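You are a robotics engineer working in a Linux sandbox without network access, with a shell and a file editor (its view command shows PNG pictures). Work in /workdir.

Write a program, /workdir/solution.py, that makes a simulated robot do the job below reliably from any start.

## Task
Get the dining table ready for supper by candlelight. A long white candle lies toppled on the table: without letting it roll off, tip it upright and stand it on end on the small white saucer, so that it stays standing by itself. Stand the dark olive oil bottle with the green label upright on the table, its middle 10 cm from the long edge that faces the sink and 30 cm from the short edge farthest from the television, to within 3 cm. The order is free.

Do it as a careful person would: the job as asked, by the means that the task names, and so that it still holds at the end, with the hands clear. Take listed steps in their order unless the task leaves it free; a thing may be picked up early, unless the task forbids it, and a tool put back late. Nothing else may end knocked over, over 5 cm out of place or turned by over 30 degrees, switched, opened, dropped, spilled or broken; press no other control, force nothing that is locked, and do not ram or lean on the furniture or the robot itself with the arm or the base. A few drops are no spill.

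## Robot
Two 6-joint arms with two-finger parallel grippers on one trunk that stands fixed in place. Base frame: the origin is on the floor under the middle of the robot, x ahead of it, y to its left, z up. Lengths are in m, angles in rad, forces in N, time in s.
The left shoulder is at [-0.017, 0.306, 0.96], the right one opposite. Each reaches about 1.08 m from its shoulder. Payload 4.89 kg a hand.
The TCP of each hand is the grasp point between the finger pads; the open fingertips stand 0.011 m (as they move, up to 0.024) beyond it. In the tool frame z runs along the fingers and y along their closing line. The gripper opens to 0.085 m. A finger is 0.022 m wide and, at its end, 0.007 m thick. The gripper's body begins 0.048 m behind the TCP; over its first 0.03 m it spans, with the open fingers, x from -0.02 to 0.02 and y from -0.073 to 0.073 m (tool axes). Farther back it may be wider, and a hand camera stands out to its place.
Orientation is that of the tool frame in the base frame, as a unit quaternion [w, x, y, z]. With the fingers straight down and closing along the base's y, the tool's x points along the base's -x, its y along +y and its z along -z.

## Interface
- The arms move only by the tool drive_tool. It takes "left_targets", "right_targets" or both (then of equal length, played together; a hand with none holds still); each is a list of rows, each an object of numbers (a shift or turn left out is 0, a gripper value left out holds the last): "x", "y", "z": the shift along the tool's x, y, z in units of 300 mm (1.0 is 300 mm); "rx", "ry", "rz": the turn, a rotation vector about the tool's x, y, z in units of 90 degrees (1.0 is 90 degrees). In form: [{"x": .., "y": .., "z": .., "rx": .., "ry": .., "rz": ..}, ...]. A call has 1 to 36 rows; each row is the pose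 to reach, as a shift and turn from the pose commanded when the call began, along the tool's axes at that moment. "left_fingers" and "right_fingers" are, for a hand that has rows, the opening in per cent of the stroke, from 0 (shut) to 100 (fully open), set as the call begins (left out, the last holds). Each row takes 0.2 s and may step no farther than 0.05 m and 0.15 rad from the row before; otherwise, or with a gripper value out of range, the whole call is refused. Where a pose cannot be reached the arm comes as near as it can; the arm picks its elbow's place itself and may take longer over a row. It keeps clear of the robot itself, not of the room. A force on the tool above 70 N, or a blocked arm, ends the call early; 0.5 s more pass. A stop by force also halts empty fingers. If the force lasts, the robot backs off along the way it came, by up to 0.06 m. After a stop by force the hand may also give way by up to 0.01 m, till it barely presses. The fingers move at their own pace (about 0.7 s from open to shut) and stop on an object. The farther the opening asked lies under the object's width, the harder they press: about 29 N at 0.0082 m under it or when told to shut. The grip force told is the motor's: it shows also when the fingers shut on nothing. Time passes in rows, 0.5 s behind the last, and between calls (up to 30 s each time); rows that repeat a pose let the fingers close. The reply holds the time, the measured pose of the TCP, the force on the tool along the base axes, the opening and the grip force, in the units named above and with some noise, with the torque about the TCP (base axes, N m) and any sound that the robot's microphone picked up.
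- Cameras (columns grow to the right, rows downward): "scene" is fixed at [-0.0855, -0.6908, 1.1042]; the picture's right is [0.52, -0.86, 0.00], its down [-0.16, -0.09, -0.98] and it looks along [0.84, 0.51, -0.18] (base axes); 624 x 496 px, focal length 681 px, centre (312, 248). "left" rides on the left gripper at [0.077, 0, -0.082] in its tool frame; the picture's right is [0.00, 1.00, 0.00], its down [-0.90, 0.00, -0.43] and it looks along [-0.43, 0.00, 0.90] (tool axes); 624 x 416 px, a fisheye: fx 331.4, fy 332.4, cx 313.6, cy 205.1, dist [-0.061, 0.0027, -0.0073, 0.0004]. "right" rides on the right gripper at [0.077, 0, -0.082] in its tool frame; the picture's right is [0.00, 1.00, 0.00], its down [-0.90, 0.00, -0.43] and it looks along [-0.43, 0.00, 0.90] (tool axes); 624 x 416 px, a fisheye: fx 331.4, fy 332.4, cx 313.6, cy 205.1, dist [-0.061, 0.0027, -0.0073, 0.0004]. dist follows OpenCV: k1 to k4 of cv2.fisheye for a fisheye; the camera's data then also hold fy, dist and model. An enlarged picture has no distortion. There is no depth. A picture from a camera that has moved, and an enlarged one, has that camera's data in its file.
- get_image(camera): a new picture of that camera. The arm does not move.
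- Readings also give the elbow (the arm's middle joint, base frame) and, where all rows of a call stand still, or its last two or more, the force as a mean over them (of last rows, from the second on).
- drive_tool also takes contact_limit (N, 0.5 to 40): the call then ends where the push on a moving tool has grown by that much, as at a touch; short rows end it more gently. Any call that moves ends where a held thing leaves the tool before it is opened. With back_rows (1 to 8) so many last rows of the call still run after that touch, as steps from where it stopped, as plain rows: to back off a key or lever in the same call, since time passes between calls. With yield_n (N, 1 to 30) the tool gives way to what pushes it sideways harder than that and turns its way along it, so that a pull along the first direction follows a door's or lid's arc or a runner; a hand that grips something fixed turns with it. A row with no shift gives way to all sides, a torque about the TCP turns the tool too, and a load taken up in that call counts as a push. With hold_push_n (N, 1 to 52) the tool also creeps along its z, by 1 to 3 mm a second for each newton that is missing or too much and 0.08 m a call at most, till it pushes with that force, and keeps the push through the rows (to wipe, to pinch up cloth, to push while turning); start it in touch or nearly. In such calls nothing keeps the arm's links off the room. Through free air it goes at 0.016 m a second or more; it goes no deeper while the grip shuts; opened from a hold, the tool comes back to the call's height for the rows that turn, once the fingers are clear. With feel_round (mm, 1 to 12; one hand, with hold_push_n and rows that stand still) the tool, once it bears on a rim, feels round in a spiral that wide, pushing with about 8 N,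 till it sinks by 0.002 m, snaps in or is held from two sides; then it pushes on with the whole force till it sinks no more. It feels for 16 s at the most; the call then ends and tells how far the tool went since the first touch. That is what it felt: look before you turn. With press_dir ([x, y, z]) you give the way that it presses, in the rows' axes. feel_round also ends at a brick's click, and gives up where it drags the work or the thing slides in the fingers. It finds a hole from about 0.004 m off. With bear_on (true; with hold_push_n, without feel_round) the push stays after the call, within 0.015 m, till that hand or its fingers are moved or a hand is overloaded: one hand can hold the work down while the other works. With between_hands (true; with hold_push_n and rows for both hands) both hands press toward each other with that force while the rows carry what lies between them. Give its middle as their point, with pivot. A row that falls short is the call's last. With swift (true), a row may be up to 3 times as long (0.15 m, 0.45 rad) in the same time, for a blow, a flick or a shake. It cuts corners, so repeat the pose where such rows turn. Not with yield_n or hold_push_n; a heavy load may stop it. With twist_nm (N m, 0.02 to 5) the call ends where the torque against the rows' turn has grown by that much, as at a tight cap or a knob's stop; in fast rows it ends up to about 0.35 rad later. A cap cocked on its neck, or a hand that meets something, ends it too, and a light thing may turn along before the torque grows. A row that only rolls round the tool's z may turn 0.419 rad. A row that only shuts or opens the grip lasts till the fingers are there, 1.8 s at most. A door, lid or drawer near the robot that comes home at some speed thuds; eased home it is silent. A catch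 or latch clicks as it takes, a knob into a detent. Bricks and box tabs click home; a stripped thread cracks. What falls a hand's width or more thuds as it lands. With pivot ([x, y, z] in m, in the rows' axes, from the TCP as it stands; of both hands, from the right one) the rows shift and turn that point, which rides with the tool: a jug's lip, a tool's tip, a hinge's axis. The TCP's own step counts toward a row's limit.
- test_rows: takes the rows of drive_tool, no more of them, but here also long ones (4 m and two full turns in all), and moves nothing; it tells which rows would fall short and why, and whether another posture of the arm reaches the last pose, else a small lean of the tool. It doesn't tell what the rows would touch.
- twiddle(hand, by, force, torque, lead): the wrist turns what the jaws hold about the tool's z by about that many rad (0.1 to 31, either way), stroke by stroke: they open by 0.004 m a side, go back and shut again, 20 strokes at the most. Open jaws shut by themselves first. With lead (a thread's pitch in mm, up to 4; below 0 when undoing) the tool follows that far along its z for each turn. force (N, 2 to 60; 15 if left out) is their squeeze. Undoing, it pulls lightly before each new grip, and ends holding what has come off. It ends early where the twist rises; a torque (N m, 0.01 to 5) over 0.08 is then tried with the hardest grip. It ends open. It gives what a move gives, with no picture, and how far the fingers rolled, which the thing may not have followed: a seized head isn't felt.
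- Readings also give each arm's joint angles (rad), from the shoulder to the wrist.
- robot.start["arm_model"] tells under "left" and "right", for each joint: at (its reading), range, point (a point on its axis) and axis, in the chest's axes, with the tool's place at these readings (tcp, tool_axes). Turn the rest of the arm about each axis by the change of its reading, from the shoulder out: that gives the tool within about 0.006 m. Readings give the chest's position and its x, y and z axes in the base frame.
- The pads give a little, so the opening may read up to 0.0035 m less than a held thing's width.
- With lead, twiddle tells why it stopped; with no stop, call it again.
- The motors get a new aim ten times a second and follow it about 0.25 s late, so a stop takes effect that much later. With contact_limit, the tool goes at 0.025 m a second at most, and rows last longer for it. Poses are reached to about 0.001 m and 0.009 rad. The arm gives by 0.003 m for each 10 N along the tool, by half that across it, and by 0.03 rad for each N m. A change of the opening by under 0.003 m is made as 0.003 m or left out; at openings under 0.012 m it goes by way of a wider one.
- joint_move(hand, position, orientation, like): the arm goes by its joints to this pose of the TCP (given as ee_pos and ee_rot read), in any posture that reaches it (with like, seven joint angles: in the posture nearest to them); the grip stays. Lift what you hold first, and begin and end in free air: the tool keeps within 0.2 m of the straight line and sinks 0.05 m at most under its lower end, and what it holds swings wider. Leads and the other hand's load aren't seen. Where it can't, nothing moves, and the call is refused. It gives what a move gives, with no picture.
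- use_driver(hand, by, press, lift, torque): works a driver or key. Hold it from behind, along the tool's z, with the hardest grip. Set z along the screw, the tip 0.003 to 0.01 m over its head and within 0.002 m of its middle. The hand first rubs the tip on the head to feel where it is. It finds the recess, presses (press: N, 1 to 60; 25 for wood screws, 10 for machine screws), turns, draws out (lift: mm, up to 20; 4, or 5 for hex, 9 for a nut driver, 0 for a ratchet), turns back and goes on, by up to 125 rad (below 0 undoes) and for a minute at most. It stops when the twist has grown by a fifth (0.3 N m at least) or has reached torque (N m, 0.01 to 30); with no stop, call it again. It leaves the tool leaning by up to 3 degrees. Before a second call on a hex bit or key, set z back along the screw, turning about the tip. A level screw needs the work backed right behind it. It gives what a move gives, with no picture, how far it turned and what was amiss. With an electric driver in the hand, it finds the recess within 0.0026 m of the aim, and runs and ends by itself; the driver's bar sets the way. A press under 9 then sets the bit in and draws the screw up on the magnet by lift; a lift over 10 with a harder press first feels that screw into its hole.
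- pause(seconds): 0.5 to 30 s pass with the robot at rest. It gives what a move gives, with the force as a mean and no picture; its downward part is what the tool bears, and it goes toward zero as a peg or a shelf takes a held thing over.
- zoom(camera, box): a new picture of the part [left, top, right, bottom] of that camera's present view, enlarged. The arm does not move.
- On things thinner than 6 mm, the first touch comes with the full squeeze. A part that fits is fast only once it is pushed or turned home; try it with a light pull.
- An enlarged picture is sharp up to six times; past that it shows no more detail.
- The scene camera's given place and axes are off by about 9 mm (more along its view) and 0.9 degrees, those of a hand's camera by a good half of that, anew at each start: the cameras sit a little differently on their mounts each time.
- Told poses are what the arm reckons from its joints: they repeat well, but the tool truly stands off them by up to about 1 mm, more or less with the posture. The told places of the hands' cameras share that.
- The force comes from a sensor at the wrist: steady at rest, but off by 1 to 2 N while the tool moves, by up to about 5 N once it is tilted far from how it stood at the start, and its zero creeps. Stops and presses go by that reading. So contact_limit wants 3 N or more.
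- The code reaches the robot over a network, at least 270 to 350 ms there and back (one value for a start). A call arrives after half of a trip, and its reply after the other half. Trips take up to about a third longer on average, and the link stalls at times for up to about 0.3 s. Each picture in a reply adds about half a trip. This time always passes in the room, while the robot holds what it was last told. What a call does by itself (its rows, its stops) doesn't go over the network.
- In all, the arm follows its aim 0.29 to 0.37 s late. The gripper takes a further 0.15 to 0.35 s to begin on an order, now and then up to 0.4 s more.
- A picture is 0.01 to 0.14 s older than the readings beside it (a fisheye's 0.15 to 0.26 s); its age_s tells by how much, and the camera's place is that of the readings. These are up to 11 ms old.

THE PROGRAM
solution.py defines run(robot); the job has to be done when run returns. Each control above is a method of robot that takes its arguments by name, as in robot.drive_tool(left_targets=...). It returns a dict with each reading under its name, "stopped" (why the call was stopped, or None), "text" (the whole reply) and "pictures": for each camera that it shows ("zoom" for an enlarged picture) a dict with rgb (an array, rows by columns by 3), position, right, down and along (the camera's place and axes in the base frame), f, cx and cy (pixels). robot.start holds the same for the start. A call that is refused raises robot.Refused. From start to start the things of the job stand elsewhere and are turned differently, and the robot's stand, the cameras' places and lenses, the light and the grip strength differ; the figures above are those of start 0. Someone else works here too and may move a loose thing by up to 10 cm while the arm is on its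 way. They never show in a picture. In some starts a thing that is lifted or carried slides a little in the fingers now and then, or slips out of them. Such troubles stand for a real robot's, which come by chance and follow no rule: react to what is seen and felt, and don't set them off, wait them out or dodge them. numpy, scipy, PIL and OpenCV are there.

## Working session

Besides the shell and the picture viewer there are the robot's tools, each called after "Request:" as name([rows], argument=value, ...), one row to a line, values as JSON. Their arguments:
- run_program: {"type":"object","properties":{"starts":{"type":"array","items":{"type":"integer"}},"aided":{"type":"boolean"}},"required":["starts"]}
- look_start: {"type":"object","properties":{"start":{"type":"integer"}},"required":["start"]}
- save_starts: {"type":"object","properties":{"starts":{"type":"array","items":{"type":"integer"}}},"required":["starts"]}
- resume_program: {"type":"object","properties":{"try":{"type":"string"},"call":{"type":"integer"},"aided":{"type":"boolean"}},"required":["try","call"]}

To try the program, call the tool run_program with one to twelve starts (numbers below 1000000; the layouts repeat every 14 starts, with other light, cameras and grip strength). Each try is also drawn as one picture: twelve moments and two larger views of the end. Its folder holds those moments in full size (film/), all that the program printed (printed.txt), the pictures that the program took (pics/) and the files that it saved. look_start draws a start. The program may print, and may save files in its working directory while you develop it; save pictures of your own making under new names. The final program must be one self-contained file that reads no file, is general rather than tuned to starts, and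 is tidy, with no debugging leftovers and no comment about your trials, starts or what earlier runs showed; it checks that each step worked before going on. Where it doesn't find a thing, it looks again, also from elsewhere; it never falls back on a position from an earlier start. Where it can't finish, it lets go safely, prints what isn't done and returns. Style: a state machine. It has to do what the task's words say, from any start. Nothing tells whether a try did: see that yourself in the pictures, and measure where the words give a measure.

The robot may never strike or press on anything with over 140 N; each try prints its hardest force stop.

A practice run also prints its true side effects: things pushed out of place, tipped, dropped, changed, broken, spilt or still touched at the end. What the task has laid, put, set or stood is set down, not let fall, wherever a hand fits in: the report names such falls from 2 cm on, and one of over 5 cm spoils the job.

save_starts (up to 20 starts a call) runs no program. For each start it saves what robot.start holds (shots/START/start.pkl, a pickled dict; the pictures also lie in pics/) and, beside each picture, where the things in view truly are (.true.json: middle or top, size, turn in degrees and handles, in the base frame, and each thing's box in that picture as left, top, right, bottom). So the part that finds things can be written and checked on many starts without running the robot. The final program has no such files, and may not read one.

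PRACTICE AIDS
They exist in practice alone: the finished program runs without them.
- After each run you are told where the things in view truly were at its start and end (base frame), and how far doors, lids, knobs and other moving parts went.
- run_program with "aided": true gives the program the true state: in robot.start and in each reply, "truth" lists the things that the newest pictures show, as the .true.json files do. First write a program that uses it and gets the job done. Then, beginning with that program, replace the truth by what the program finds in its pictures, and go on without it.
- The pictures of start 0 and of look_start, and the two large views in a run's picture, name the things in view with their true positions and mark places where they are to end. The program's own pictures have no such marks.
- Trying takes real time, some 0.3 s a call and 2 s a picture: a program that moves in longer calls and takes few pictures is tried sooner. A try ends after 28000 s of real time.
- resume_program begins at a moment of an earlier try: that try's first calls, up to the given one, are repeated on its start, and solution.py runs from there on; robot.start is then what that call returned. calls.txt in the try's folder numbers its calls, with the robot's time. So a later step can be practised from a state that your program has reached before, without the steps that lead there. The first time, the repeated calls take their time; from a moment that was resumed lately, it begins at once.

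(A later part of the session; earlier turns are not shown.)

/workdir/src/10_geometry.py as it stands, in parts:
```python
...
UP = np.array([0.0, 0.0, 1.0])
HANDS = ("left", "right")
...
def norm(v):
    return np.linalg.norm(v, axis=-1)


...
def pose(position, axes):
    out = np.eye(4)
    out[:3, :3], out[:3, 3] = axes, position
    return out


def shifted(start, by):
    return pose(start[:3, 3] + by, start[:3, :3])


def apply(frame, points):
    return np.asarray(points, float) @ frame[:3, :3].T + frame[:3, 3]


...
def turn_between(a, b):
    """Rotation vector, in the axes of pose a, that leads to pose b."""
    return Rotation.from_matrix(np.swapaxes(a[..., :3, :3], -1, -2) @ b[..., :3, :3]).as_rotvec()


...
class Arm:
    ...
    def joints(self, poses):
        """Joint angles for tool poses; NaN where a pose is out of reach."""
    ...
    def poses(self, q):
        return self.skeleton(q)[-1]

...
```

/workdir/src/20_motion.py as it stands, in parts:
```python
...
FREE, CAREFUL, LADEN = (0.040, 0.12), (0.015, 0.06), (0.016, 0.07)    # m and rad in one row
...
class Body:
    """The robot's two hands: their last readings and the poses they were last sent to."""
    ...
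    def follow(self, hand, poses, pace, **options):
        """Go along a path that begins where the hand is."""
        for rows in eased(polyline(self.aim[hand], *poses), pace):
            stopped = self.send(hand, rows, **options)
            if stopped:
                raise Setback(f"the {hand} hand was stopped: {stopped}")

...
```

Request:
run_program(starts=[1,2], aided=true)

```text
start 1: the program crashed; ended at 93 s after 51 calls; force stops 0; side effects: place mat was pushed out of place; picture: runs/004_start1/film.png
truly, at the start (base frame, m): candle middle [0.81, 0.22, 0.769], turned -90.0 degrees; saucer top [0.7, 0.18, 0.764], turned -90.0 degrees; olive oil bottle middle [0.782, 0.412, 0.905], turned 65.0 degrees; olive oil bottle lid middle [0.782, 0.412, 1.044], turned 65.0 degrees; woven place mat middle [0.785, 0.57, 0.761], its own corners [[0.61, 0.835, 0.761], [0.61, 0.305, 0.761], [0.96, 0.305, 0.761], [0.96, 0.835, 0.761]], 100% lying open; saucer middle [0.7, 0.18, 0.771], turned -90.0 degrees
truly, at the end (base frame, m): candle middle [1.132, 0.12, 0.769], turned -103.0 degrees; saucer top [0.699, 0.179, 0.764], turned -92.0 degrees; olive oil bottle middle [0.895, 0.183, 0.905], turned 65.0 degrees; dining table top [1.27, 0.54, 0.76], turned -90.0 degrees; olive oil bottle lid middle [0.895, 0.183, 1.044], turned 65.0 degrees; saucer middle [0.699, 0.179, 0.771], turned -92.0 degrees
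[0.22, -0.28, -0.03] err [0.2 0.5 0.2] None 
46.8 approach olive  [0.782, 0.412, 0.905] tilt 0 in tool [19. -0. 93.] w 0.0853 gf 0.0 F [0.0, -1.3, -2.0] M [0.25, -0.22, 0.08] err [-0.3  0.3 -0.3] None 
50.2 approach olive  [0.782, 0.412, 0.905] tilt 0 in tool [27. -0. 18.] w 0.0853 gf 0.1 F [-0.2, -1.2, -1.0] M [0.16, -0.13, 0.06] err [-0.3 -0.1 -0.4] None 
54.4 gripped olive  [0.783, 0.413, 0.905] tilt 0 in tool [27.  0. 18.] w 0.0615 gf 41.6 F [0.9, -0.3, -0.8] M [0.25, -0.21, 0.05] err [ 0.3  0.2 -0.1] None 
58.4 lifted olive  [0.782, 0.412, 0.905] tilt 0 in tool [45.  0. 28.] w 0.0615 gf 42.1 F [0.3, -1.4, -1.2] M [0.18, -0.12, 0.08] err [-0.4 -0.3  0.4] None 
62.5 carried olive  [0.899, 0.343, 0.905] tilt 0 in tool [45. -0. 28.] w 0.0615 gf 42.0 F [0.4, 2.1, -1.8] M [0.44, -0.11, 0.04] err [-0.1  0.8  0.9] None 
67.0 carried olive  [0.895, 0.182, 0.905] tilt 1 in tool [45.  0. 27.] w 0.0615 gf 41.2 F [-0.2, 2.1, 1.2] M [0.65, -0.19, -0.01] err [-0.3  1.   1.4] None 
touch True stopped in row 4 (left hand): the force on the tool changed by as much as was asked; the commanded pose now lies on the row's line, as far along as the tool got
69.6 touched olive  [0.895, 0.182, 0.905] tilt 1 in tool [45.  0. 28.] w 0.0615 gf 41.9 F [0.2, 1.1, -0.7] M [0.35, -0.4, -0.03] err [0. 0. 0.] stopped in row 4 (left hand): the force on the tool changed by as much as was asked; the commanded pose now lies on the row's line, as far along as the tool got 
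71.0 rest olive  [0.895, 0.181, 0.905] tilt 0 in tool [45.  0. 27.] w 0.0615 gf 41.7 F [-0.6, 0.9, -4.1] M [0.4, -0.12, 0.01] err [ 0.3 -0.3  0. ] None 
74.7 released olive  [0.895, 0.183, 0.905] tilt 0 in tool [44.  2. 29.] w 0.0853 gf 0.1 F [-0.2, -1.4, -1.8] M [0.25, -0.22, 0.07] err [ 0.4 -0.6 -0.2] None 
78.2 back olive  [0.895, 0.183, 0.905] tilt 0 in tool [ 14.   3. 126.] w 0.0853 gf 0.0 F [0.0, -0.8, -1.7] M [0.19, -0.18, 0.04] err [0.4 0.1 0.5] None 
candle plan -1.0 None
Traceback (most recent call last):
  File "solution.py", line 704, in run
    job.run()
    ~~~~~~~^^
  File "solution.py", line 641, in run
    step()
    ~~~~^^
  File "solution.py", line 673, in candle
    hold = p['hold']; grasp = candle_grasp(candle, hold)
           ~^^^^^^^^
TypeError: 'NoneType' object is not subscriptable

start 2: the program ran to its end; ended at 177 s after 92 calls; force stops 0; side effects: none; picture: runs/004_start2/film.png
truly, at the start (base frame, m): candle middle [0.728, -0.346, 0.769], turned -135.0 degrees; saucer top [0.622, -0.297, 0.764], turned -135.0 degrees; olive oil bottle middle [0.92, -0.136, 0.905], turned 81.0 degrees; saucer middle [0.622, -0.297, 0.771], turned -135.0 degrees
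truly, at the end (base frame, m): candle middle [0.622, -0.297, 0.839], turned -162.0 degrees; saucer top [0.622, -0.297, 0.764], turned -135.0 degrees; olive oil bottle middle [0.761, -0.435, 0.904], turned 51.0 degrees; dining table top [1.28, -0.445, 0.76], turned -135.0 degrees; olive oil bottle lid middle [0.761, -0.435, 1.043], turned 51.0 degrees; saucer middle [0.622, -0.297, 0.771], turned -135.0 degrees
-0. 107.] w 0.046 gf 0.1 F [1.2, 1.5, 0.6] M [0.01, 0.17, -0.23] err [-0.7  0.1  0.1] None 
bottle plan 0.7758843911404697 {'yaws': (np.float64(1.0173332890328213), np.float64(0.49373451343452246)), 'dip': np.float64(0.4886921905584123), 'goal': array([ 0.75988582, -0.43488582,  0.76      ])}
122.7 approach olive  [0.92, -0.136, 0.905] tilt 0 in tool [  4.  -0. 232.] w 0.0847 gf 0.1 F [3.0, 0.7, 0.2] M [0.03, 0.23, 0.28] err [-0.5 -0.2  0.4] None 
126.3 approach olive  [0.92, -0.136, 0.905] tilt 0 in tool [ 12.  -0. 157.] w 0.0847 gf 0.1 F [3.0, 0.9, 0.1] M [0.01, 0.23, 0.26] err [-0.3  0.   0.3] None 
129.7 approach olive  [0.92, -0.136, 0.905] tilt 0 in tool [20.  0. 93.] w 0.0847 gf 0.1 F [3.7, 1.1, 0.6] M [-0.04, 0.31, 0.29] err [-0.1 -0.7  0.7] None 
133.3 approach olive  [0.92, -0.136, 0.905] tilt 0 in tool [28. -0. 18.] w 0.0847 gf 0.1 F [3.3, 1.1, -0.3] M [0.05, 0.22, 0.23] err [-0.3 -0.2  0.8] None 
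137.7 gripped olive  [0.92, -0.136, 0.905] tilt 0 in tool [28. -0. 18.] w 0.0612 gf 23.8 F [3.3, 1.1, 2.2] M [0.08, 0.21, 0.24] err [-0.6 -0.2  0.7] None 
141.9 lifted olive  [0.921, -0.136, 0.924] tilt 0 in tool [28. -1. 19.] w 0.0612 gf 23.7 F [3.4, 1.0, -8.2] M [0.02, 0.29, 0.27] err [ 0.1 -0.4 -0. ] None 
146.6 carried olive  [0.841, -0.286, 0.924] tilt 0 in tool [28. -1. 18.] w 0.0612 gf 24.3 F [3.7, 1.5, -7.7] M [-0.05, 0.35, 0.18] err [ 0.1 -0.3  0.1] None 
151.1 carried olive  [0.76, -0.436, 0.923] tilt 0 in tool [28. -1. 18.] w 0.0612 gf 24.1 F [2.0, 1.5, -7.6] M [-0.04, 0.23, -0.08] err [-0.4 -0.2 -0.1] None 
touch True stopped in row 22 (right hand): the force on the tool changed by as much as was asked; the commanded pose now lies on the row's line, as far along as the tool got
157.5 touched olive  [0.761, -0.435, 0.904] tilt 0 in tool [28. -0. 19.] w 0.0612 gf 23.3 F [1.8, 1.2, -7.1] M [-0.04, 0.18, -0.03] err [0. 0. 0.] stopped in row 22 (right hand): the force on the tool changed by as much as was asked; the commanded pose now lies on the row's line, as far along as the tool got 
159.0 rest olive  [0.761, -0.435, 0.904] tilt 0 in tool [28. -0. 19.] w 0.0612 gf 23.7 F [2.2, 1.7, -8.0] M [-0.04, 0.18, -0.06] err [0.2 0.1 0.2] None 
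162.6 released olive  [0.761, -0.435, 0.904] tilt 0 in tool [28. -0. 19.] w 0.0851 gf 0.0 F [1.8, 1.7, 0.3] M [-0.05, 0.19, -0.09] err [0.1 0.  0.2] None 
166.6 back olive  [0.761, -0.435, 0.904] tilt 0 in tool [ 16.  -1. 126.] w 0.0851 gf 0.1 F [3.2, 1.9, -0.1] M [-0.03, 0.25, -0.04] err [-0.7  0.3 -0.4] None
```

```bash
cd /workdir; ls runs/004_start1; head -8 runs/004_start1/printed.txt | cut -c1-260; head -24 runs/004_start2/printed.txt | cut -c1-250;  sed -n 1,32p runs/004_start1/calls.txt | tr '\n' ';'
```

```text
calls.txt
film
film.png
log.pkl
pics
printed.txt
solution.py
no view -0.23315679717152624 0.08726646259971647
orders 0.45112899077122753 -1.0
bottle plan 0.9605164117804649 {'yaws': (np.float64(0.6870518218124061), np.float64(0.6870518218124061)), 'dip': np.float64(0.4886921905584123), 'goal': array([0.895, 0.18 , 0.76 ])}
39.9 approach olive  [0.782, 0.412, 0.905] tilt 0 in tool [  3.  -0. 232.] w 0.0853 gf 0.1 F [-0.3, -1.1, -1.4] M [0.21, -0.18, 0.06] err [-0.5  0.  -0.3] None 
43.5 approach olive  [0.782, 0.412, 0.905] tilt 0 in tool [ 12.  -0. 156.] w 0.0853 gf 0.0 F [-0.5, -0.6, -2.3] M [0.22, -0.28, -0.03] err [0.2 0.5 0.2] None 
46.8 approach olive  [0.782, 0.412, 0.905] tilt 0 in tool [19. -0. 93.] w 0.0853 gf 0.0 F [0.0, -1.3, -2.0] M [0.25, -0.22, 0.08] err [-0.3  0.3 -0.3] None 
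50.2 approach olive  [0.782, 0.412, 0.905] tilt 0 in tool [27. -0. 18.] w 0.0853 gf 0.1 F [-0.2, -1.2, -1.0] M [0.16, -0.13, 0.06] err [-0.3 -0.1 -0.4] None 
54.4 gripped olive  [0.783, 0.413, 0.905] tilt 0 in tool [27.  0. 18.] w 0.0615 gf 41.6 F [0.9, -0.3, -0.8] M [0.25, -0.21, 0.05] err [ 0.3  0.2 -0.1] None 
no view 0.26325848379087596 0.08726646259971647
orders -1.0 0.7941959933803024
candle plan 1.0 {'hold': Rod(foot=array([0.07837964, 0.        , 0.05670348]), axis=array([-0.90630779,  0.        , -0.42261826])), 'stage': array([ 0.762, -0.297,  0.76 ]), 'yaws': (np.float64(0.7853981633974483), np.float64(-0.30775814310291727))}
43.9 approach candle [0.728, -0.346, 0.769] tilt 0 in tool [-36.   1. 124.] w 0.046 gf 0.1 F [-0.3, 0.6, 0.4] M [-0.06, -0.04, 0.02] err [ 0.6 -0.4 -0.8] None 
47.3 approach candle [0.728, -0.346, 0.769] tilt 0 in tool [-11.   1.  70.] w 0.046 gf 0.1 F [0.0, -0.3, 0.5] M [0.05, 0.01, -0.01] err [ 0.1 -0.7 -0.5] None 
50.3 approach candle [0.728, -0.346, 0.769] tilt 0 in tool [ 5.  1. 35.] w 0.046 gf 0.1 F [-0.6, -0.2, 1.0] M [0.04, -0.09, 0.0] err [ 0.3 -0.7 -0.8] None 
touch True over grasp -0.003566134776238128
56.9 touched candle [0.728, -0.346, 0.769] tilt 0 in tool [12.  1. 22.] w 0.0464 gf 0.0 F [-0.7, -0.2, 1.4] M [0.02, -0.07, 0.02] err [0. 0. 0.] stopped in row 26 (right hand): the force on the tool changed by as much as was asked; the commanded pose
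58.9 raised candle [0.728, -0.346, 0.769] tilt 0 in tool [10.  1. 25.] w 0.0464 gf 0.0 F [-0.5, -0.2, 0.8] M [0.04, -0.08, -0.01] err [-0.3  0.1 -0.2] None 
over grasp -0.00026613477623804727
62.8 gripped candle [0.729, -0.347, 0.769] tilt 1 in tool [10. -1. 24.] w 0.018 gf 23.7 F [-0.8, -0.1, 0.5] M [0.02, -0.11, 0.01] err [-0.3  0.1 -0.3] None 
66.2 lifted candle [0.728, -0.346, 0.795] tilt 1 in tool [10. -0. 25.] w 0.018 gf 23.7 F [-0.1, 0.2, -0.7] M [-0.07, 0.03, -0.02] err [-0.3  0.2  0.5] None 
74.3 tipped candle [0.763, -0.297, 0.87] tilt 90 in tool [ 9.  0. 26.] w 0.018 gf 23.2 F [0.7, 2.1, -0.3] M [-0.06, 0.05, -0.29] err [-0.2  0.1  0.1] None 
79.6 hover candle [0.623, -0.297, 0.87] tilt 90 in tool [ 9.  0. 26.] w 0.018 gf 23.9 F [0.5, 2.6, 0.0] M [-0.08, 0.13, -0.38] err [-0.1  0.1  0.2] None 
touch True stopped in row 29 (right hand): the force on the tool changed by as much as was asked; the commanded pose now lies on the row's line, as far along as the tool got
90.8 touched candle [0.623, -0.297, 0.839] tilt 90 in tool [ 9.  0. 26.] w 0.018 gf 24.2 F [1.3, 1.6, 1.7] M [-0.03, 0.12, -0.26] err [0. 0. 0.] stopped in row 29 (right hand): the force on the tool changed by as much as was asked; the commanded pose
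92.2 rest candle [0.622, -0.297, 0.839] tilt 90 in tool [10.  0. 25.] w 0.018 gf 23.9 F [1.0, 1.6, 1.2] M [-0.01, 0.15, -0.24] err [-0.1  0.   0. ] None 
95.8 released candle [0.622, -0.297, 0.839] tilt 90 in tool [10.  0. 25.] w 0.026 gf 0.1 F [0.7, 1.9, 1.0] M [-0.03, 0.17, -0.27] err [-0.1  0.   0. ] None 
103.4 back candle [0.622, -0.297, 0.839] tilt 90 in tool [-29.  -0. 107.] w 0.046 gf 0.1 F [1.2, 1.5, 0.6] M [0.01, 0.17, -0.23] err [-0.7  0.1  0.1] None 
bottle plan 0.7758843911404697 {'yaws': (np.float64(1.0173332890328213), np.float64(0.49373451343452246)), 'dip': np.float64(0.4886921905584123), 'goal': array([ 0.75988582, -0.43488582,  0.76      ])}
122.7 approach olive  [0.92, -0.136, 0.905] tilt 0 in tool [  4.  -0. 232.] w 0.0847 gf 0.1 F [3.0, 0.7, 0.2] M [0.03, 0.23, 0.28] err [-0.5 -0.2  0.4] None 
126.3 approach olive  [0.92, -0.136, 0.905] tilt 0 in tool [ 12.  -0. 157.] w 0.0847 gf 0.1 F [3.0, 0.9, 0.1] M [0.01, 0.23, 0.26] err [-0.3  0.   0.3] None 
129.7 approach olive  [0.92, -0.136, 0.905] tilt 0 in tool [20.  0. 93.] w 0.0847 gf 0.1 F [3.7, 1.1, 0.6] M [-0.04, 0.31, 0.29] err [-0.1 -0.7  0.7] None 
133.3 approach olive  [0.92, -0.136, 0.905] tilt 0 in tool [28. -0. 18.] w 0.0847 gf 0.1 F [3.3, 1.1, -0.3] M [0.05, 0.22, 0.23] err [-0.3 -0.2  0.8] None 
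1 2.2 s drive_tool;2 4.4 s drive_tool;3 7.4 s drive_tool;4 10.7 s drive_tool;5 11.0 s get_image;6 11.4 s get_image;7 12.0 s get_image;8 16.2 s drive_tool;9 16.5 s get_image;10 19.2 s drive_tool;11 19.7 s get_image;12 24.4 s drive_tool;13 24.7 s get_image;14 29.3 s drive_tool;15 33.7 s drive_tool;16 34.0 s get_image;17 34.4 s zoom;18 39.9 s drive_tool;19 40.3 s get_image;20 43.5 s drive_tool;21 43.9 s get_image;22 46.8 s drive_tool;23 47.1 s get_image;24 50.2 s drive_tool;25 50.5 s get_image;26 53.0 s drive_tool;27 54.4 s pause;28 54.7 s get_image;29 57.0 s drive_tool;30 58.4 s pause;31 58.7 s get_image;32 62.5 s drive_tool;
```

View /workdir/runs/004_start1/film.png

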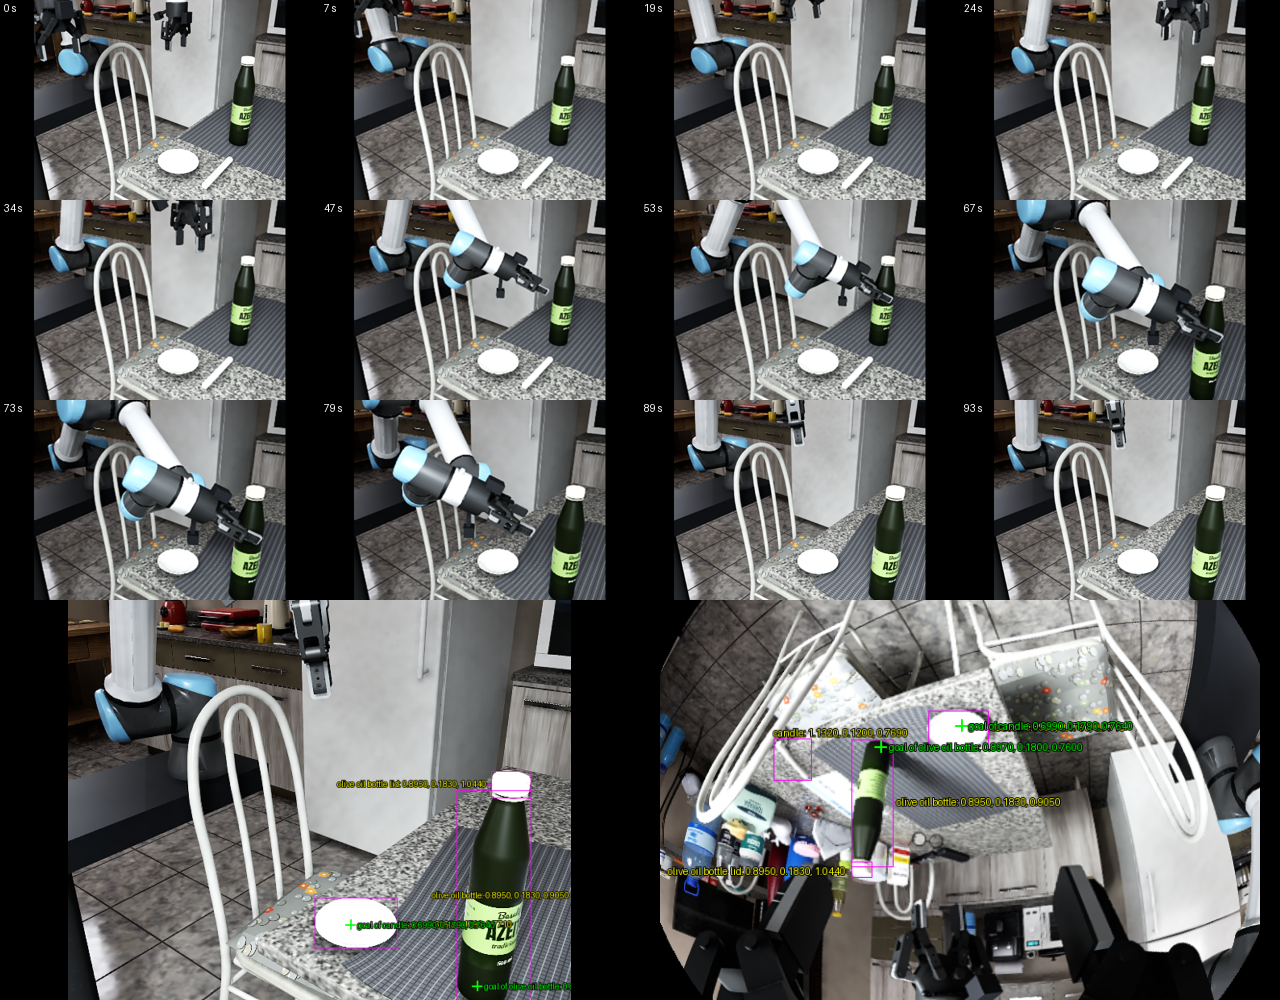

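Request:
run_program(starts=[0,1,3,4,5,6,7,8,9,10,11,12], aided=true)

```text
start 0: the program ran to its end; ended at 181 s after 96 calls; force stops 0; side effects: none; picture: runs/005_start0/film.png
truly, at the start (base frame, m): candle middle [0.728, -0.417, 0.769], turned -135.0 degrees; saucer top [0.622, -0.368, 0.764], turned -135.0 degrees; olive oil bottle middle [1.031, -0.165, 0.905], turned -114.0 degrees; dining table top [1.28, -0.516, 0.76], turned -135.0 degrees
truly, at the end (base frame, m): candle middle [0.622, -0.368, 0.839], turned -125.0 degrees; saucer top [0.622, -0.368, 0.764], turned -135.0 degrees; olive oil bottle middle [0.759, -0.506, 0.904], turned -134.0 degrees; dining table top [1.28, -0.516, 0.76], turned -135.0 degrees; olive oil bottle lid middle [0.759, -0.506, 1.043], turned -134.0 degrees; saucer middle [0.622, -0.368, 0.771], turned -135.0 degrees
truly, parts that move: remote volume down button slides from 0 (shut) to 2 (open) mm: -0 at the start, -0 to -0 on the way, -0 at the end; remote volume up button slides from 0 (shut) to 2 (open) mm: -0 at the start, -0 to -0 on the way, -0 at the end

start 1: the program ran to its end; ended at 180 s after 96 calls; force stops 0; side effects: none; picture: runs/005_start1/film.png
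truly, at the start (base frame, m): candle middle [0.81, 0.22, 0.769], turned -90.0 degrees; saucer top [0.7, 0.18, 0.764], turned -90.0 degrees; olive oil bottle middle [0.782, 0.412, 0.905], turned 65.0 degrees; olive oil bottle lid middle [0.782, 0.412, 1.044], turned 65.0 degrees; woven place mat middle [0.785, 0.57, 0.761], its own corners [[0.61, 0.835, 0.761], [0.61, 0.305, 0.761], [0.96, 0.305, 0.761], [0.96, 0.835, 0.761]], 100% lying open; saucer middle [0.7, 0.18, 0.771], turned -90.0 degrees
truly, at the end (base frame, m): candle middle [0.7, 0.181, 0.839], turned -47.0 degrees; saucer top [0.7, 0.18, 0.764], turned -90.0 degrees; olive oil bottle middle [0.895, 0.18, 0.904], turned 62.0 degrees; dining table top [1.27, 0.54, 0.76], turned -90.0 degrees; olive oil bottle lid middle [0.895, 0.18, 1.043], turned 62.0 degrees; saucer middle [0.7, 0.18, 0.771], turned -90.0 degrees

start 3: the program ran to its end; ended at 189 s after 96 calls; force stops 0; side effects: none; picture: runs/005_start3/film.png
truly, at the start (base frame, m): candle middle [0.81, 0.27, 0.769], turned -90.0 degrees; saucer top [0.7, 0.23, 0.764], turned -90.0 degrees; olive oil bottle middle [0.852, 0.473, 0.905], turned -119.0 degrees
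truly, at the end (base frame, m): candle middle [0.7, 0.229, 0.839], turned -114.0 degrees; saucer top [0.7, 0.23, 0.764], turned -90.0 degrees; olive oil bottle middle [0.896, 0.23, 0.904], turned -119.0 degrees; dining table top [1.27, 0.59, 0.76], turned -90.0 degrees; olive oil bottle lid middle [0.896, 0.23, 1.043], turned -119.0 degrees; saucer middle [0.7, 0.23, 0.771], turned -90.0 degrees

start 4: the program ran to its end; ended at 43 s after 22 calls; force stops 0; side effects: none; picture: runs/005_start4/film.png
truly, at the start (base frame, m): candle middle [0.81, 0.22, 0.769], turned -90.0 degrees; saucer top [0.7, 0.18, 0.764], turned -90.0 degrees; olive oil bottle middle [0.776, 0.506, 0.905], turned -51.0 degrees; dining table top [1.27, 0.54, 0.76], turned -90.0 degrees; saucer middle [0.7, 0.18, 0.771], turned -90.0 degrees
truly, at the end (base frame, m): candle middle [0.81, 0.22, 0.769], turned -90.0 degrees; saucer top [0.7, 0.18, 0.764], turned -90.0 degrees; olive oil bottle middle [0.776, 0.506, 0.905], turned -51.0 degrees; dining table top [1.27, 0.54, 0.76], turned -90.0 degrees; olive oil bottle lid middle [0.776, 0.506, 1.044], turned -51.0 degrees; saucer middle [0.7, 0.18, 0.771], turned -90.0 degrees

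start 5: the program ran to its end; ended at 188 s after 96 calls; force stops 0; side effects: none; picture: runs/005_start5/film.png
truly, at the start (base frame, m): candle middle [0.81, 0.32, 0.769], turned -90.0 degrees; saucer top [0.7, 0.28, 0.764], turned -90.0 degrees; olive oil bottle middle [0.854, 0.458, 0.905], turned -148.0 degrees; dining table top [1.27, 0.64, 0.76], turned -90.0 degrees; olive oil bottle lid middle [0.854, 0.461, 1.045], turned -148.0 degrees
truly, at the end (base frame, m): candle middle [0.7, 0.281, 0.839], turned -111.0 degrees; saucer top [0.7, 0.28, 0.764], turned -90.0 degrees; olive oil bottle middle [0.896, 0.279, 0.904], turned -148.0 degrees; dining table top [1.27, 0.64, 0.76], turned -90.0 degrees; olive oil bottle lid middle [0.896, 0.279, 1.043], turned -148.0 degrees; saucer middle [0.7, 0.28, 0.771], turned -90.0 degrees

start 6: the program ran to its end; ended at 175 s after 96 calls; force stops 0; side effects: none; picture: runs/005_start6/film.png
truly, at the start (base frame, m): candle middle [0.764, -0.311, 0.769], turned -135.0 degrees; saucer top [0.658, -0.262, 0.764], turned -135.0 degrees; olive oil bottle middle [0.965, -0.159, 0.905], turned -38.0 degrees; saucer middle [0.658, -0.262, 0.771], turned -135.0 degrees; olive oil bottle lid middle [0.965, -0.159, 1.044], turned -38.0 degrees
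truly, at the end (base frame, m): candle middle [0.659, -0.262, 0.839], turned -107.0 degrees; saucer top [0.658, -0.262, 0.764], turned -135.0 degrees; olive oil bottle middle [0.796, -0.4, 0.904], turned -59.0 degrees; dining table top [1.315, -0.41, 0.76], turned -135.0 degrees; olive oil bottle lid middle [0.796, -0.4, 1.043], turned -59.0 degrees; saucer middle [0.658, -0.262, 0.771], turned -135.0 degrees

start 7: the program ran to its end; ended at 179 s after 96 calls; force stops 0; side effects: none; picture: runs/005_start7/film.png
truly, at the start (base frame, m): candle middle [0.728, -0.346, 0.769], turned -135.0 degrees; saucer top [0.622, -0.297, 0.764], turned -135.0 degrees; olive oil bottle middle [0.924, -0.21, 0.905], turned 178.0 degrees; saucer middle [0.622, -0.297, 0.771], turned -135.0 degrees
truly, at the end (base frame, m): candle middle [0.623, -0.296, 0.839], turned -8.0 degrees; saucer top [0.622, -0.297, 0.764], turned -135.0 degrees; olive oil bottle middle [0.76, -0.436, 0.904], turned 162.0 degrees; dining table top [1.28, -0.445, 0.76], turned -135.0 degrees; olive oil bottle lid middle [0.76, -0.436, 1.043], turned 162.0 degrees; saucer middle [0.622, -0.297, 0.771], turned -135.0 degrees

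start 8: the program ran to its end; ended at 186 s after 96 calls; force stops 0; side effects: none; picture: runs/005_start8/film.png
truly, at the start (base frame, m): candle middle [0.81, 0.27, 0.769], turned -90.0 degrees; saucer top [0.7, 0.23, 0.764], turned -90.0 degrees; olive oil bottle middle [0.849, 0.489, 0.905], turned 31.0 degrees; olive oil bottle lid middle [0.849, 0.489, 1.044], turned 31.0 degrees; saucer middle [0.7, 0.23, 0.771], turned -90.0 degrees; woven place mat middle [0.785, 0.62, 0.761], its own corners [[0.61, 0.885, 0.761], [0.61, 0.355, 0.761], [0.96, 0.355, 0.761], [0.96, 0.885, 0.761]], 100% lying open
truly, at the end (base frame, m): candle middle [0.7, 0.23, 0.839], turned -69.0 degrees; saucer top [0.7, 0.23, 0.764], turned -90.0 degrees; olive oil bottle middle [0.895, 0.229, 0.904], turned -28.0 degrees; dining table top [1.27, 0.59, 0.76], turned -90.0 degrees; olive oil bottle lid middle [0.895, 0.229, 1.043], turned -28.0 degrees; saucer middle [0.7, 0.23, 0.771], turned -90.0 degrees

start 9: the program ran to its end; ended at 107 s after 57 calls; force stops 0; side effects: none; picture: runs/005_start9/film.png
truly, at the start (base frame, m): candle middle [0.728, -0.346, 0.769], turned -135.0 degrees; saucer top [0.622, -0.297, 0.764], turned -135.0 degrees; olive oil bottle middle [0.881, -0.278, 0.905], turned -12.0 degrees; dining table top [1.28, -0.445, 0.76], turned -135.0 degrees; saucer middle [0.622, -0.297, 0.771], turned -135.0 degrees; olive oil bottle lid middle [0.882, -0.277, 1.045], turned -12.0 degrees
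truly, at the end (base frame, m): candle middle [0.621, -0.298, 0.839], turned -43.0 degrees; saucer top [0.622, -0.297, 0.764], turned -135.0 degrees; olive oil bottle middle [0.881, -0.278, 0.905], turned -12.0 degrees; dining table top [1.28, -0.445, 0.76], turned -135.0 degrees; saucer middle [0.622, -0.297, 0.771], turned -135.0 degrees; olive oil bottle lid middle [0.882, -0.277, 1.045], turned -12.0 degrees

start 10: the program ran to its end; ended at 183 s after 96 calls; force stops 0; side effects: none; picture: runs/005_start10/film.png
truly, at the start (base frame, m): candle middle [0.81, 0.22, 0.769], turned -90.0 degrees; saucer top [0.7, 0.18, 0.764], turned -90.0 degrees; olive oil bottle middle [0.839, 0.378, 0.905], turned 31.0 degrees; dining table top [1.27, 0.54, 0.76], turned -90.0 degrees; olive oil bottle lid middle [0.839, 0.379, 1.045], turned 31.0 degrees; saucer middle [0.7, 0.18, 0.771], turned -90.0 degrees; woven place mat middle [0.785, 0.57, 0.761], its own corners [[0.61, 0.835, 0.761], [0.61, 0.305, 0.761], [0.96, 0.305, 0.761], [0.96, 0.835, 0.761]], 100% lying open
truly, at the end (base frame, m): candle middle [0.7, 0.179, 0.839], turned -25.0 degrees; saucer top [0.7, 0.18, 0.764], turned -90.0 degrees; olive oil bottle middle [0.897, 0.179, 0.904], turned 31.0 degrees; dining table top [1.27, 0.54, 0.76], turned -90.0 degrees; olive oil bottle lid middle [0.897, 0.179, 1.043], turned 31.0 degrees; saucer middle [0.7, 0.18, 0.771], turned -90.0 degrees

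start 11: the program ran to its end; ended at 178 s after 96 calls; force stops 0; side effects: none; picture: runs/005_start11/film.png
truly, at the start (base frame, m): candle middle [0.81, 0.27, 0.769], turned -90.0 degrees; saucer top [0.7, 0.23, 0.764], turned -90.0 degrees; olive oil bottle middle [0.795, 0.52, 0.905], turned 119.0 degrees; saucer middle [0.7, 0.23, 0.771], turned -90.0 degrees; olive oil bottle lid middle [0.795, 0.52, 1.044], turned 119.0 degrees
truly, at the end (base frame, m): candle middle [0.701, 0.23, 0.839], turned -111.0 degrees; saucer top [0.7, 0.23, 0.764], turned -90.0 degrees; olive oil bottle middle [0.895, 0.229, 0.904], turned 119.0 degrees; dining table top [1.27, 0.59, 0.76], turned -90.0 degrees; olive oil bottle lid middle [0.895, 0.229, 1.043], turned 119.0 degrees; saucer middle [0.7, 0.23, 0.771], turned -90.0 degrees

start 12: the program ran to its end; ended at 41 s after 22 calls; force stops 0; side effects: none; picture: runs/005_start12/film.png
truly, at the start (base frame, m): candle middle [0.81, 0.22, 0.769], turned -90.0 degrees; saucer top [0.7, 0.18, 0.764], turned -90.0 degrees; olive oil bottle middle [0.863, 0.498, 0.905], turned -22.0 degrees; dining table top [1.27, 0.54, 0.76], turned -90.0 degrees; olive oil bottle lid middle [0.863, 0.497, 1.044], turned -22.0 degrees; woven place mat middle [0.785, 0.57, 0.761], its own corners [[0.61, 0.835, 0.761], [0.61, 0.305, 0.761], [0.96, 0.305, 0.761], [0.96, 0.835, 0.761]], 100% lying open; saucer middle [0.7, 0.18, 0.771], turned -90.0 degrees
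truly, at the end (base frame, m): candle middle [0.81, 0.22, 0.769], turned -90.0 degrees; saucer top [0.7, 0.18, 0.764], turned -90.0 degrees; olive oil bottle middle [0.863, 0.498, 0.905], turned -22.0 degrees; dining table top [1.27, 0.54, 0.76], turned -90.0 degrees; olive oil bottle lid middle [0.863, 0.497, 1.044], turned -22.0 degrees; saucer middle [0.7, 0.18, 0.771], turned -90.0 degrees
```

```bash
cd /workdir; cat > slips.py <<'E'
import sys,re,numpy as np
for d in sys.argv[1:]:
    print('==',d); last=None
    for l in open(d+'/out.txt'):
        m=re.search(r'in tool \[(.*?)\]',l)
        if not m:
            if 'SETBACK' in l or 'MOVED' in l or 'no view' in l or 'orders' in l: print('  ',l.strip()[:200])
            continue
        x=np.array(m.group(1).split(),float); tag=l.split()[1]
        if tag=='gripped': last=x; print('   gf',re.search(r'gf (\S+)',l).group(1),l.split()[2],x,end=' ');print()
        elif last is not None and tag not in('released','back','raised') and abs(x-last).max()>2.5 : print('  ',l.strip()[:170]); last=x
        if tag in('released',): last=None
E
python3 slips.py runs/005_start*
```

```text
== runs/005_start0
   orders 0.25111535570762833 0.9970602262550334
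   gf 29.2 candle [10. -0. 25.] 
   gf 28.5 olive [28. -0. 18.] 
== runs/005_start1
   orders 0.45112899077122753 -1.0
   gf 41.5 olive [27.  0. 18.] 
   gf 41.8 candle [10. -0. 25.] 
== runs/005_start10
   orders 0.44861032718175087 -1.0
   gf 33.6 olive [28. -0. 18.] 
   gf 33.8 candle [11.  0. 25.] 
== runs/005_start11
   orders 0.5748920673074773 0.24357082794544396
   gf 41.8 olive [27. -0. 17.] 
   gf 42.5 candle [10.  0. 25.] 
== runs/005_start12
   orders 0.44879593983271643 0.4343878081299317
   SETBACK the left hand was stopped: the arm fell short
== runs/005_start3
   orders 0.5748920673074762 0.5150056684478613
   gf 20.6 olive [27.  0. 18.] 
   gf 19.9 candle [11. -1. 25.] 
== runs/005_start4
   orders 0.44997812247011676 0.16062091441125045
   SETBACK the left hand was stopped: the arm fell short
== runs/005_start5
   orders 0.5748920673074751 -1.0
   gf 38.6 olive [27.  1. 18.] 
   gf 39.0 candle [10.  0. 25.] 
== runs/005_start6
   orders 0.049795209230526424 0.7653970018420622
   gf 26.7 candle [11. -0. 25.] 
   gf 26.3 olive [27. -0. 17.] 
== runs/005_start7
   orders -1.0 0.5996816457430241
   gf 24.7 candle [10.  0. 25.] 
   gf 24.9 olive [27.  0. 19.] 
== runs/005_start8
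   orders 0.574892067307477 0.7476403591642102
   gf 41.3 candle [14.  1. 23.] 
   gf 42.0 olive [27. -0. 18.] 
== runs/005_start9
   orders -1.0 0.20959717401257438
   gf 32.9 candle [14. -0. 22.] 
   SETBACK the right hand was stopped: the arm fell short
```

```bash
cd /workdir; python3 - <<'E'
import pickle,numpy as np
for i,h in ((4,'left'),(12,'left'),(9,'right')):
    L=pickle.load(open(f'runs/005_start{i}/log.pkl','rb'));r=L[-1]['readings']
    print(i,{k:v for k,v in r.items() if not k.startswith('right' if h=='left' else 'left') and 'chest' not in k})
E
cat runs/005_start4/out.txt | cut -c1-300; tail -4 runs/005_start4/calls.txt; python3 - <<'E'
from PIL import Image
import glob
W=Image.new('RGB',(624*3,496))
for k,i in enumerate((4,12,9)): W.paste(Image.open(sorted(glob.glob(f'/workdir/runs/005_start{i}/pics/*scene.png'))[-1]),(624*k,0))
W.save('/workdir/pics/t.png')
E
```

```text
4 {'stopped': None, 'time': 41.1, 'left_ee_pos': [0.6675, 0.3361, 1.1654], 'left_ee_rot': [0.448, -0.408, 0.758, 0.241], 'left_contact_force': [1.0, 0.5, 0.1], 'left_moment': [-0.04, 0.06, 0.09], 'left_width': 0.0853, 'left_gripper_force': 0.0, 'left_joint angles': [0.246, 0.213, 0.0, 1.737, 2.489, 2.545, 0.942], 'left_elbow': [0.145, 0.3911, 1.3749], 'arm_model': {'left': {'at': [-0.22235, -0.61942, 0.0, 2.12668, 1.50517, 1.57167, -0.2234], 'range': [[-2.96706, 2.96706], [-1.65806, 1.95477], [0.0, 0.0], [0.03491, 2.86234], [-1.15192, 4.76475], [-2.96706, 2.96706], [-3.05433, 3.05433]], 'point': [[0.06, 0.42, 0.0], [0.0904, 0.2854, 0.0], [0.0904, 0.2854, 0.0], [-0.1791, 0.3588, 0.346], [0.2024, 0.445, 0.3709], [0.2304, 0.3211, 0.3709], [0.3278, 0.3432, 0.2707]], 'axis': [[0.0, 0.0, -1.0], [-0.2205, 0.9754, 0.0], [0.0, 0.0, 0.0], [-0.2205, 0.9754, 0.0], [0.2205, -0.9754, 0.0], [0.9754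, 0.2205, -0.0022], [0.0023, -0.0004, 1.0]], 'slides': [False, False, False, False, False, False, False], 'tcp': [0.3274, 0.3433, 0.1286], 'tool_axes': [[-1.0, 0.0011, 0.0023], [0.0011, 1.0, 0.0004], [-0.0023, 0.0004, -1.0]]}, 'right': {'at': [0.50457, 0.37315, 0.0, 1.3083, 1.68337, 1.57045, 0.50457], 'range': [[-2.96706, 2.96706], [-1.65806, 1.95477], [0.0, 0.0], [0.03491, 2.86234], [-1.15192, 4.76475], [-2.96706, 2.96706], [-3.05433, 3.05433]], 'point': [[0.06, -0.42, 0.0], [-0.0067, -0.2992, 0.0], [-0.0067, -0.2992, 0.0], [0.1922, -0.339, 0.3958], [0.5333, -0.1507, 0.3525], [0.4719, -0.0395, 0.3525], [0.5596, 0.009, 0.2527]], 'axis': [[0.0, 0.0, 1.0], [-0.4834, 0.8754, 0.0], [0.0, 0.0, 0.0], [-0.4834, 0.8754, 0.0], [0.4834, -0.8754, 0.0], [-0.8754, -0.4834, -0.002], [0.0016, 0.0012, -1.0]], 'slides': [False, False, False, False, False, False, False], 'tcp': [0.5598, 0.0092, 0.1107], 'tool_axes': [[-1.0, 0.0, -0.0016], [0.0, 1.0, 0.0012], [0.0016, 0.0012, -1.0]]}}, "left joints allow a turn about the tool's z of": [0.0, 0.0], 'left hand out of reach, approached as far as the arm can': "row 13 (row 13: the arm would meet the robot's body; short by 0.015 m and 0.017 rad)"}
12 {'stopped': None, 'time': 39.4, 'left_ee_pos': [0.7813, 0.3132, 1.1678], 'left_ee_rot': [0.406, -0.471, 0.738, 0.264], 'left_contact_force': [0.3, 2.8, 0.7], 'left_moment': [-0.2, 0.1, -0.17], 'left_width': 0.0853, 'left_gripper_force': 0.0, 'left_joint angles': [0.241, 0.504, 0.0, 1.23, 2.023, 2.555, 1.222], 'left_elbow': [0.2581, 0.3641, 1.3321], 'arm_model': {'left': {'at': [-0.2714, 0.02042, 0.0, 1.60535, 1.62525, 1.57132, -0.27245], 'range': [[-2.96706, 2.96706], [-1.65806, 1.95477], [0.0, 0.0], [0.03491, 2.86234], [-1.15192, 4.76475], [-2.96706, 2.96706], [-3.05433, 3.05433]], 'point': [[0.06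, 0.42, 0.0], [0.097, 0.2871, 0.0], [0.097, 0.2871, 0.0], [0.0702, 0.4156, 0.4249], [0.4473, 0.5205, 0.4034], [0.4813, 0.3981, 0.4034], [0.5776, 0.425, 0.3034]], 'axis': [[0.0, 0.0, -1.0], [-0.2681, 0.9634, 0.0], [0.0, 0.0, 0.0], [-0.2681, 0.9634, 0.0], [0.2681, -0.9634, 0.0], [0.9634, 0.2681, -0.0004], [0.0005, -0.0004, 1.0]], 'slides': [False, False, False, False, False, False, False], 'tcp': [0.5776, 0.425, 0.1613], 'tool_axes': [[-1.0, 0.0011, 0.0005], [0.0011, 1.0, 0.0004], [-0.0005, 0.0004, -1.0]]}, 'right': {'at': [0.54576, 0.17628, 0.0, 1.45072, 1.62577, 1.57097, 0.54559], 'range': [[-2.96706, 2.96706], [-1.65806, 1.95477], [0.0, 0.0], [0.03491, 2.86234], [-1.15192, 4.76475], [-2.96706, 2.96706], [-3.05433, 3.05433]], 'point': [[0.06, -0.42, 0.0], [-0.0116, -0.302, 0.0], [-0.0116, -0.302, 0.0], [0.1201, -0.3753, 0.4184], [0.4546, -0.1722, 0.3964], [0.3887, -0.0636, 0.3964], [0.4741, -0.0118, 0.2963]], 'axis': [[0.0, 0.0, 1.0], [-0.519, 0.8548, 0.0], [0.0, 0.0, 0.0], [-0.519, 0.8548, 0.0], [0.519, -0.8548, 0.0], [-0.8548, -0.519, 0.0011], [-0.0009, -0.0008, -1.0]], 'slides': [False, False, False, False, False, False, False], 'tcp': [0.474, -0.0119, 0.1542], 'tool_axes': [[-1.0, -0.0001, 0.0009], [-0.0001, 1.0, -0.0008], [-0.0009, -0.0008, -1.0]]}}, "left joints allow a turn about the tool's z of": [0.0, -1.745], 'left hand out of reach, approached as far as the arm can': "row 12 (row 12: the arm would meet the robot's body; short by 0.009 m and 0.07 rad)"}
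9 {'stopped': None, 'time': 105.3, 'right_ee_pos': [0.5406, -0.3398, 0.8589], 'right_ee_rot': [0.592, -0.188, 0.77, 0.144], 'right_contact_force': [2.4, 0.9, -0.3], 'right_moment': [-0.05, 0.15, 0.15], 'right_width': 0.0464, 'right_gripper_force': 0.1, 'right_joint angles': [-0.611, 1.005, 0.0, 2.583, 4.637, 0.543, -0.456], 'right_elbow': [0.358, -0.6199, 1.1881], 'arm_model': {'left': {'at': [0.48398, 0.35308, 0.0, 1.30289, 1.65475, 1.56713, 0.4859], 'range': [[-2.96706, 2.96706], [-1.65806, 1.95477], [0.0, 0.0], [0.03491, 2.86234], [-1.15192, 4.76475], [-2.96706, 2.96706], [-3.05433, 3.05433]], 'point': [[0.06, 0.42, 0.0], [-0.0042, 0.2978, 0.0], [-0.0042, 0.2978, 0.0], [0.1869, 0.3454, 0.3988], [0.5326, 0.1637, 0.3654], [0.4735, 0.0513, 0.3654], [0.5617, 0.0045, 0.2653]], 'axis': [[0.0, 0.0, -1.0], [0.4652, 0.8852, 0.0], [0.0, 0.0, 0.0], [0.4652, 0.8852, 0.0], [-0.4652, -0.8852, 0.0], [0.8852, -0.4652, -0.0013], [0.0029, 0.0027, 1.0]], 'slides': [False, False, False, False, False, False, False], 'tcp': [0.5613, 0.0041, 0.1232], 'tool_axes': [[-1.0, -0.002, 0.0029], [-0.002, 1.0, -0.0027], [-0.0029, -0.0027, -1.0]]}, 'right': {'at': [-0.5147, -0.2803, 0.0, 1.94918, 1.66801, 1.56975, -0.51278], 'range': [[-2.96706, 2.96706], [-1.65806, 1.95477], [0.0, 0.0], [0.03491, 2.86234], [-1.15192, 4.76475], [-2.96706, 2.96706], [-3.05433, 3.05433]], 'point': [[0.06, -0.42, 0.0], [0.1279, -0.2999, 0.0], [0.1279, -0.2999, 0.0], [-0.0389, -0.356, 0.4084], [0.3007, -0.5481, 0.37], [0.3632, -0.4375, 0.37], [0.4502, -0.4866, 0.2699]], 'axis': [[0.0, 0.0, 1.0], [0.4922, 0.8705, 0.0], [0.0, 0.0, 0.0], [0.4922, 0.8705, 0.0], [-0.4922, -0.8705, 0.0], [-0.8705, 0.4922, 0.001], [-0.0004, 0.0014, -1.0]], 'slides': [False, False, False, False, False, False, False], 'tcp': [0.4502, -0.4864, 0.1279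], 'tool_axes': [[-1.0, 0.0019, 0.0004], [0.0019, 1.0, 0.0014], [-0.0004, 0.0014, -1.0]]}}, "right joints allow a turn about the tool's z of": [3.491, -2.618], 'right_mean force': [2.39, 0.71, 0.02], 'stopped in row 26 (right hand)': "the force on the tool changed by as much as was asked; the commanded pose now lies on the row's line, as far along as the tool got", 'stopped in row 29 (right hand)': "the force on the tool changed by as much as was asked; the commanded pose now lies on the row's line, as far along as the tool got", 'right hand out of reach, approached as far as the arm can': "row 9 (row 9: the arm would meet the robot's body; short by 0.006 m and 0.0 rad)"}
orders 0.44997812247011676 0.16062091441125045
bottle plan 0.7929355234909715
SETBACK the left hand was stopped: the arm fell short
41.1  candle [0.81, 0.22, 0.769] tilt 0 in tool [ 356. -183.  175.] w 0.0853 gf 0.0 F [1.0, 0.5, 0.1]  []
41.1  olive  [0.776, 0.506, 0.905] tilt 0 in tool [131.   3. 302.] w 0.0853 gf 0.0 F [1.0, 0.5, 0.1]  []
19 41.1 s drive_tool
20 41.6 s get_image
21 42.1 s get_image
22 42.7 s get_image
```

View /workdir/pics/t.png

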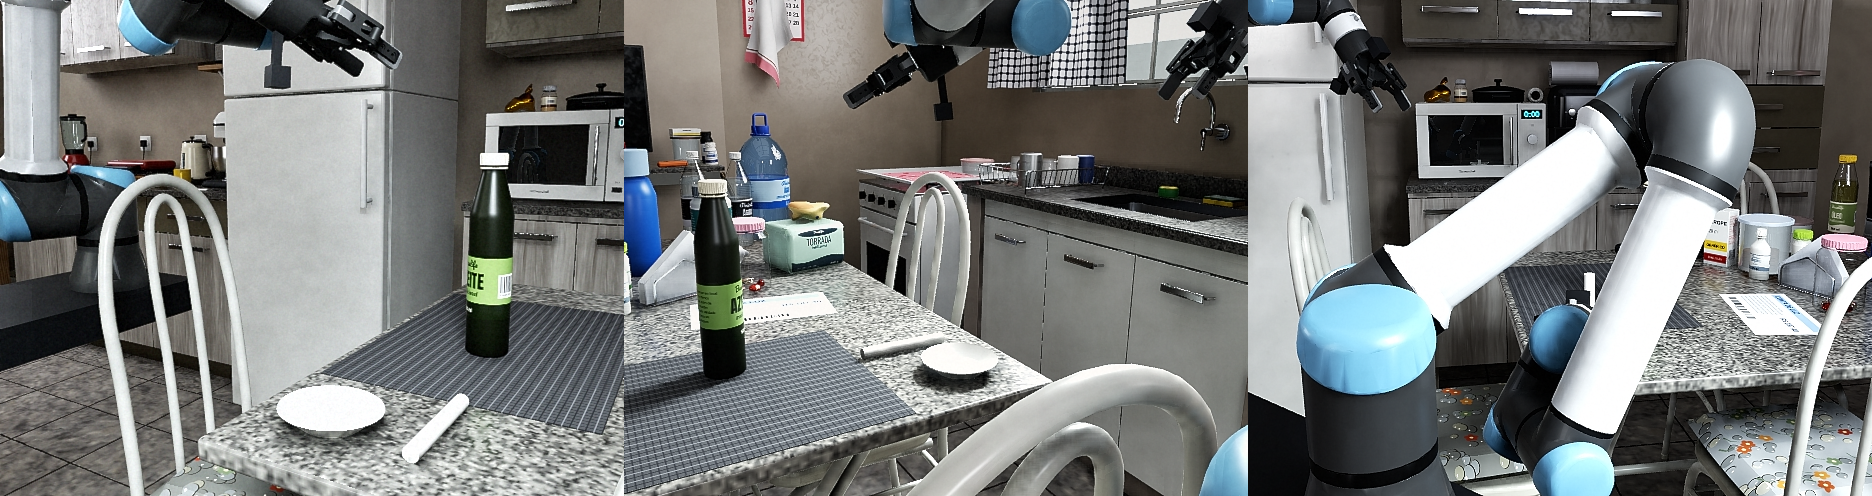

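```bash
cd /workdir; cat src/10_geometry.py src/20_motion.py > solution.py; cat >> solution.py <<'E'
import pickle,re
def run(robot):
    B=Body(robot); rng=np.random.default_rng(1); out=[]
    for h in HANDS:
        arm=B.arms[h]; o=HANDS[h=='left']
        B.follow(h,[shifted(B.aim[h],UP*.1)],FREE)
    for h in HANDS:
        arm=B.arms[h]; o=HANDS[h=='left']; s=np.sign(arm.base[1])
        B.follow(o,[pose((.35,-s*.75,1.25),B.aim[o][:3,:3])],FREE)
        B.follow(h,[pose((.6,s*.3,1.2),B.aim[h][:3,:3])],FREE)
        q0=B.joints(h)
        for n in range(220):
            while True:
                q=rng.uniform([-.7,0,.9,1.,.3,-2.9],[.7,1.1,2.8,4.7,2.9,2.9])
                if n%2: q[4]=rng.uniform(2.4,2.9)
                else: q[2]=rng.uniform(2.3,2.8)
                Q=np.linspace(q0,q,31)[1:]; P=arm.poses(Q)
                if abs(arm.joints(P)-Q).max()<1e-3 and norm(turn_between(B.aim[h][None],P)).max()<3.0: break
            rows=[dict(zip(("x","y","z","rx","ry","rz"),map(float,(*(apply(np.linalg.inv(B.aim[h]),t[:3,3])/.3),*(turn_between(B.aim[h],t)/(np.pi/2)))))) for t in P]
            try: r=robot.test_rows(**{h+'_targets':rows})
            except robot.Refused as e: continue
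            out.append((h,Q,r['text']))
    pickle.dump(out,open('self.pkl','wb'))
E
```

```text
(no output)
```

Request:
run_program(starts=[3])

```text
start 3: the program ran to its end; ended at 194 s after 446 calls; force stops 0; side effects: near chair was pushed out of place; near chair cushion was pushed out of place; near chair is still touched; picture: runs/006_start3/film.png
truly, at the start (base frame, m): candle middle [0.81, 0.27, 0.769], turned -90.0 degrees; saucer top [0.7, 0.23, 0.764], turned -90.0 degrees; olive oil bottle middle [0.852, 0.473, 0.905], turned -119.0 degrees
truly, at the end (base frame, m): candle middle [0.81, 0.27, 0.769], turned -90.0 degrees; saucer top [0.7, 0.23, 0.764], turned -90.0 degrees; olive oil bottle middle [0.852, 0.473, 0.905], turned -119.0 degrees; dining table top [1.27, 0.59, 0.76], turned -90.0 degrees
```

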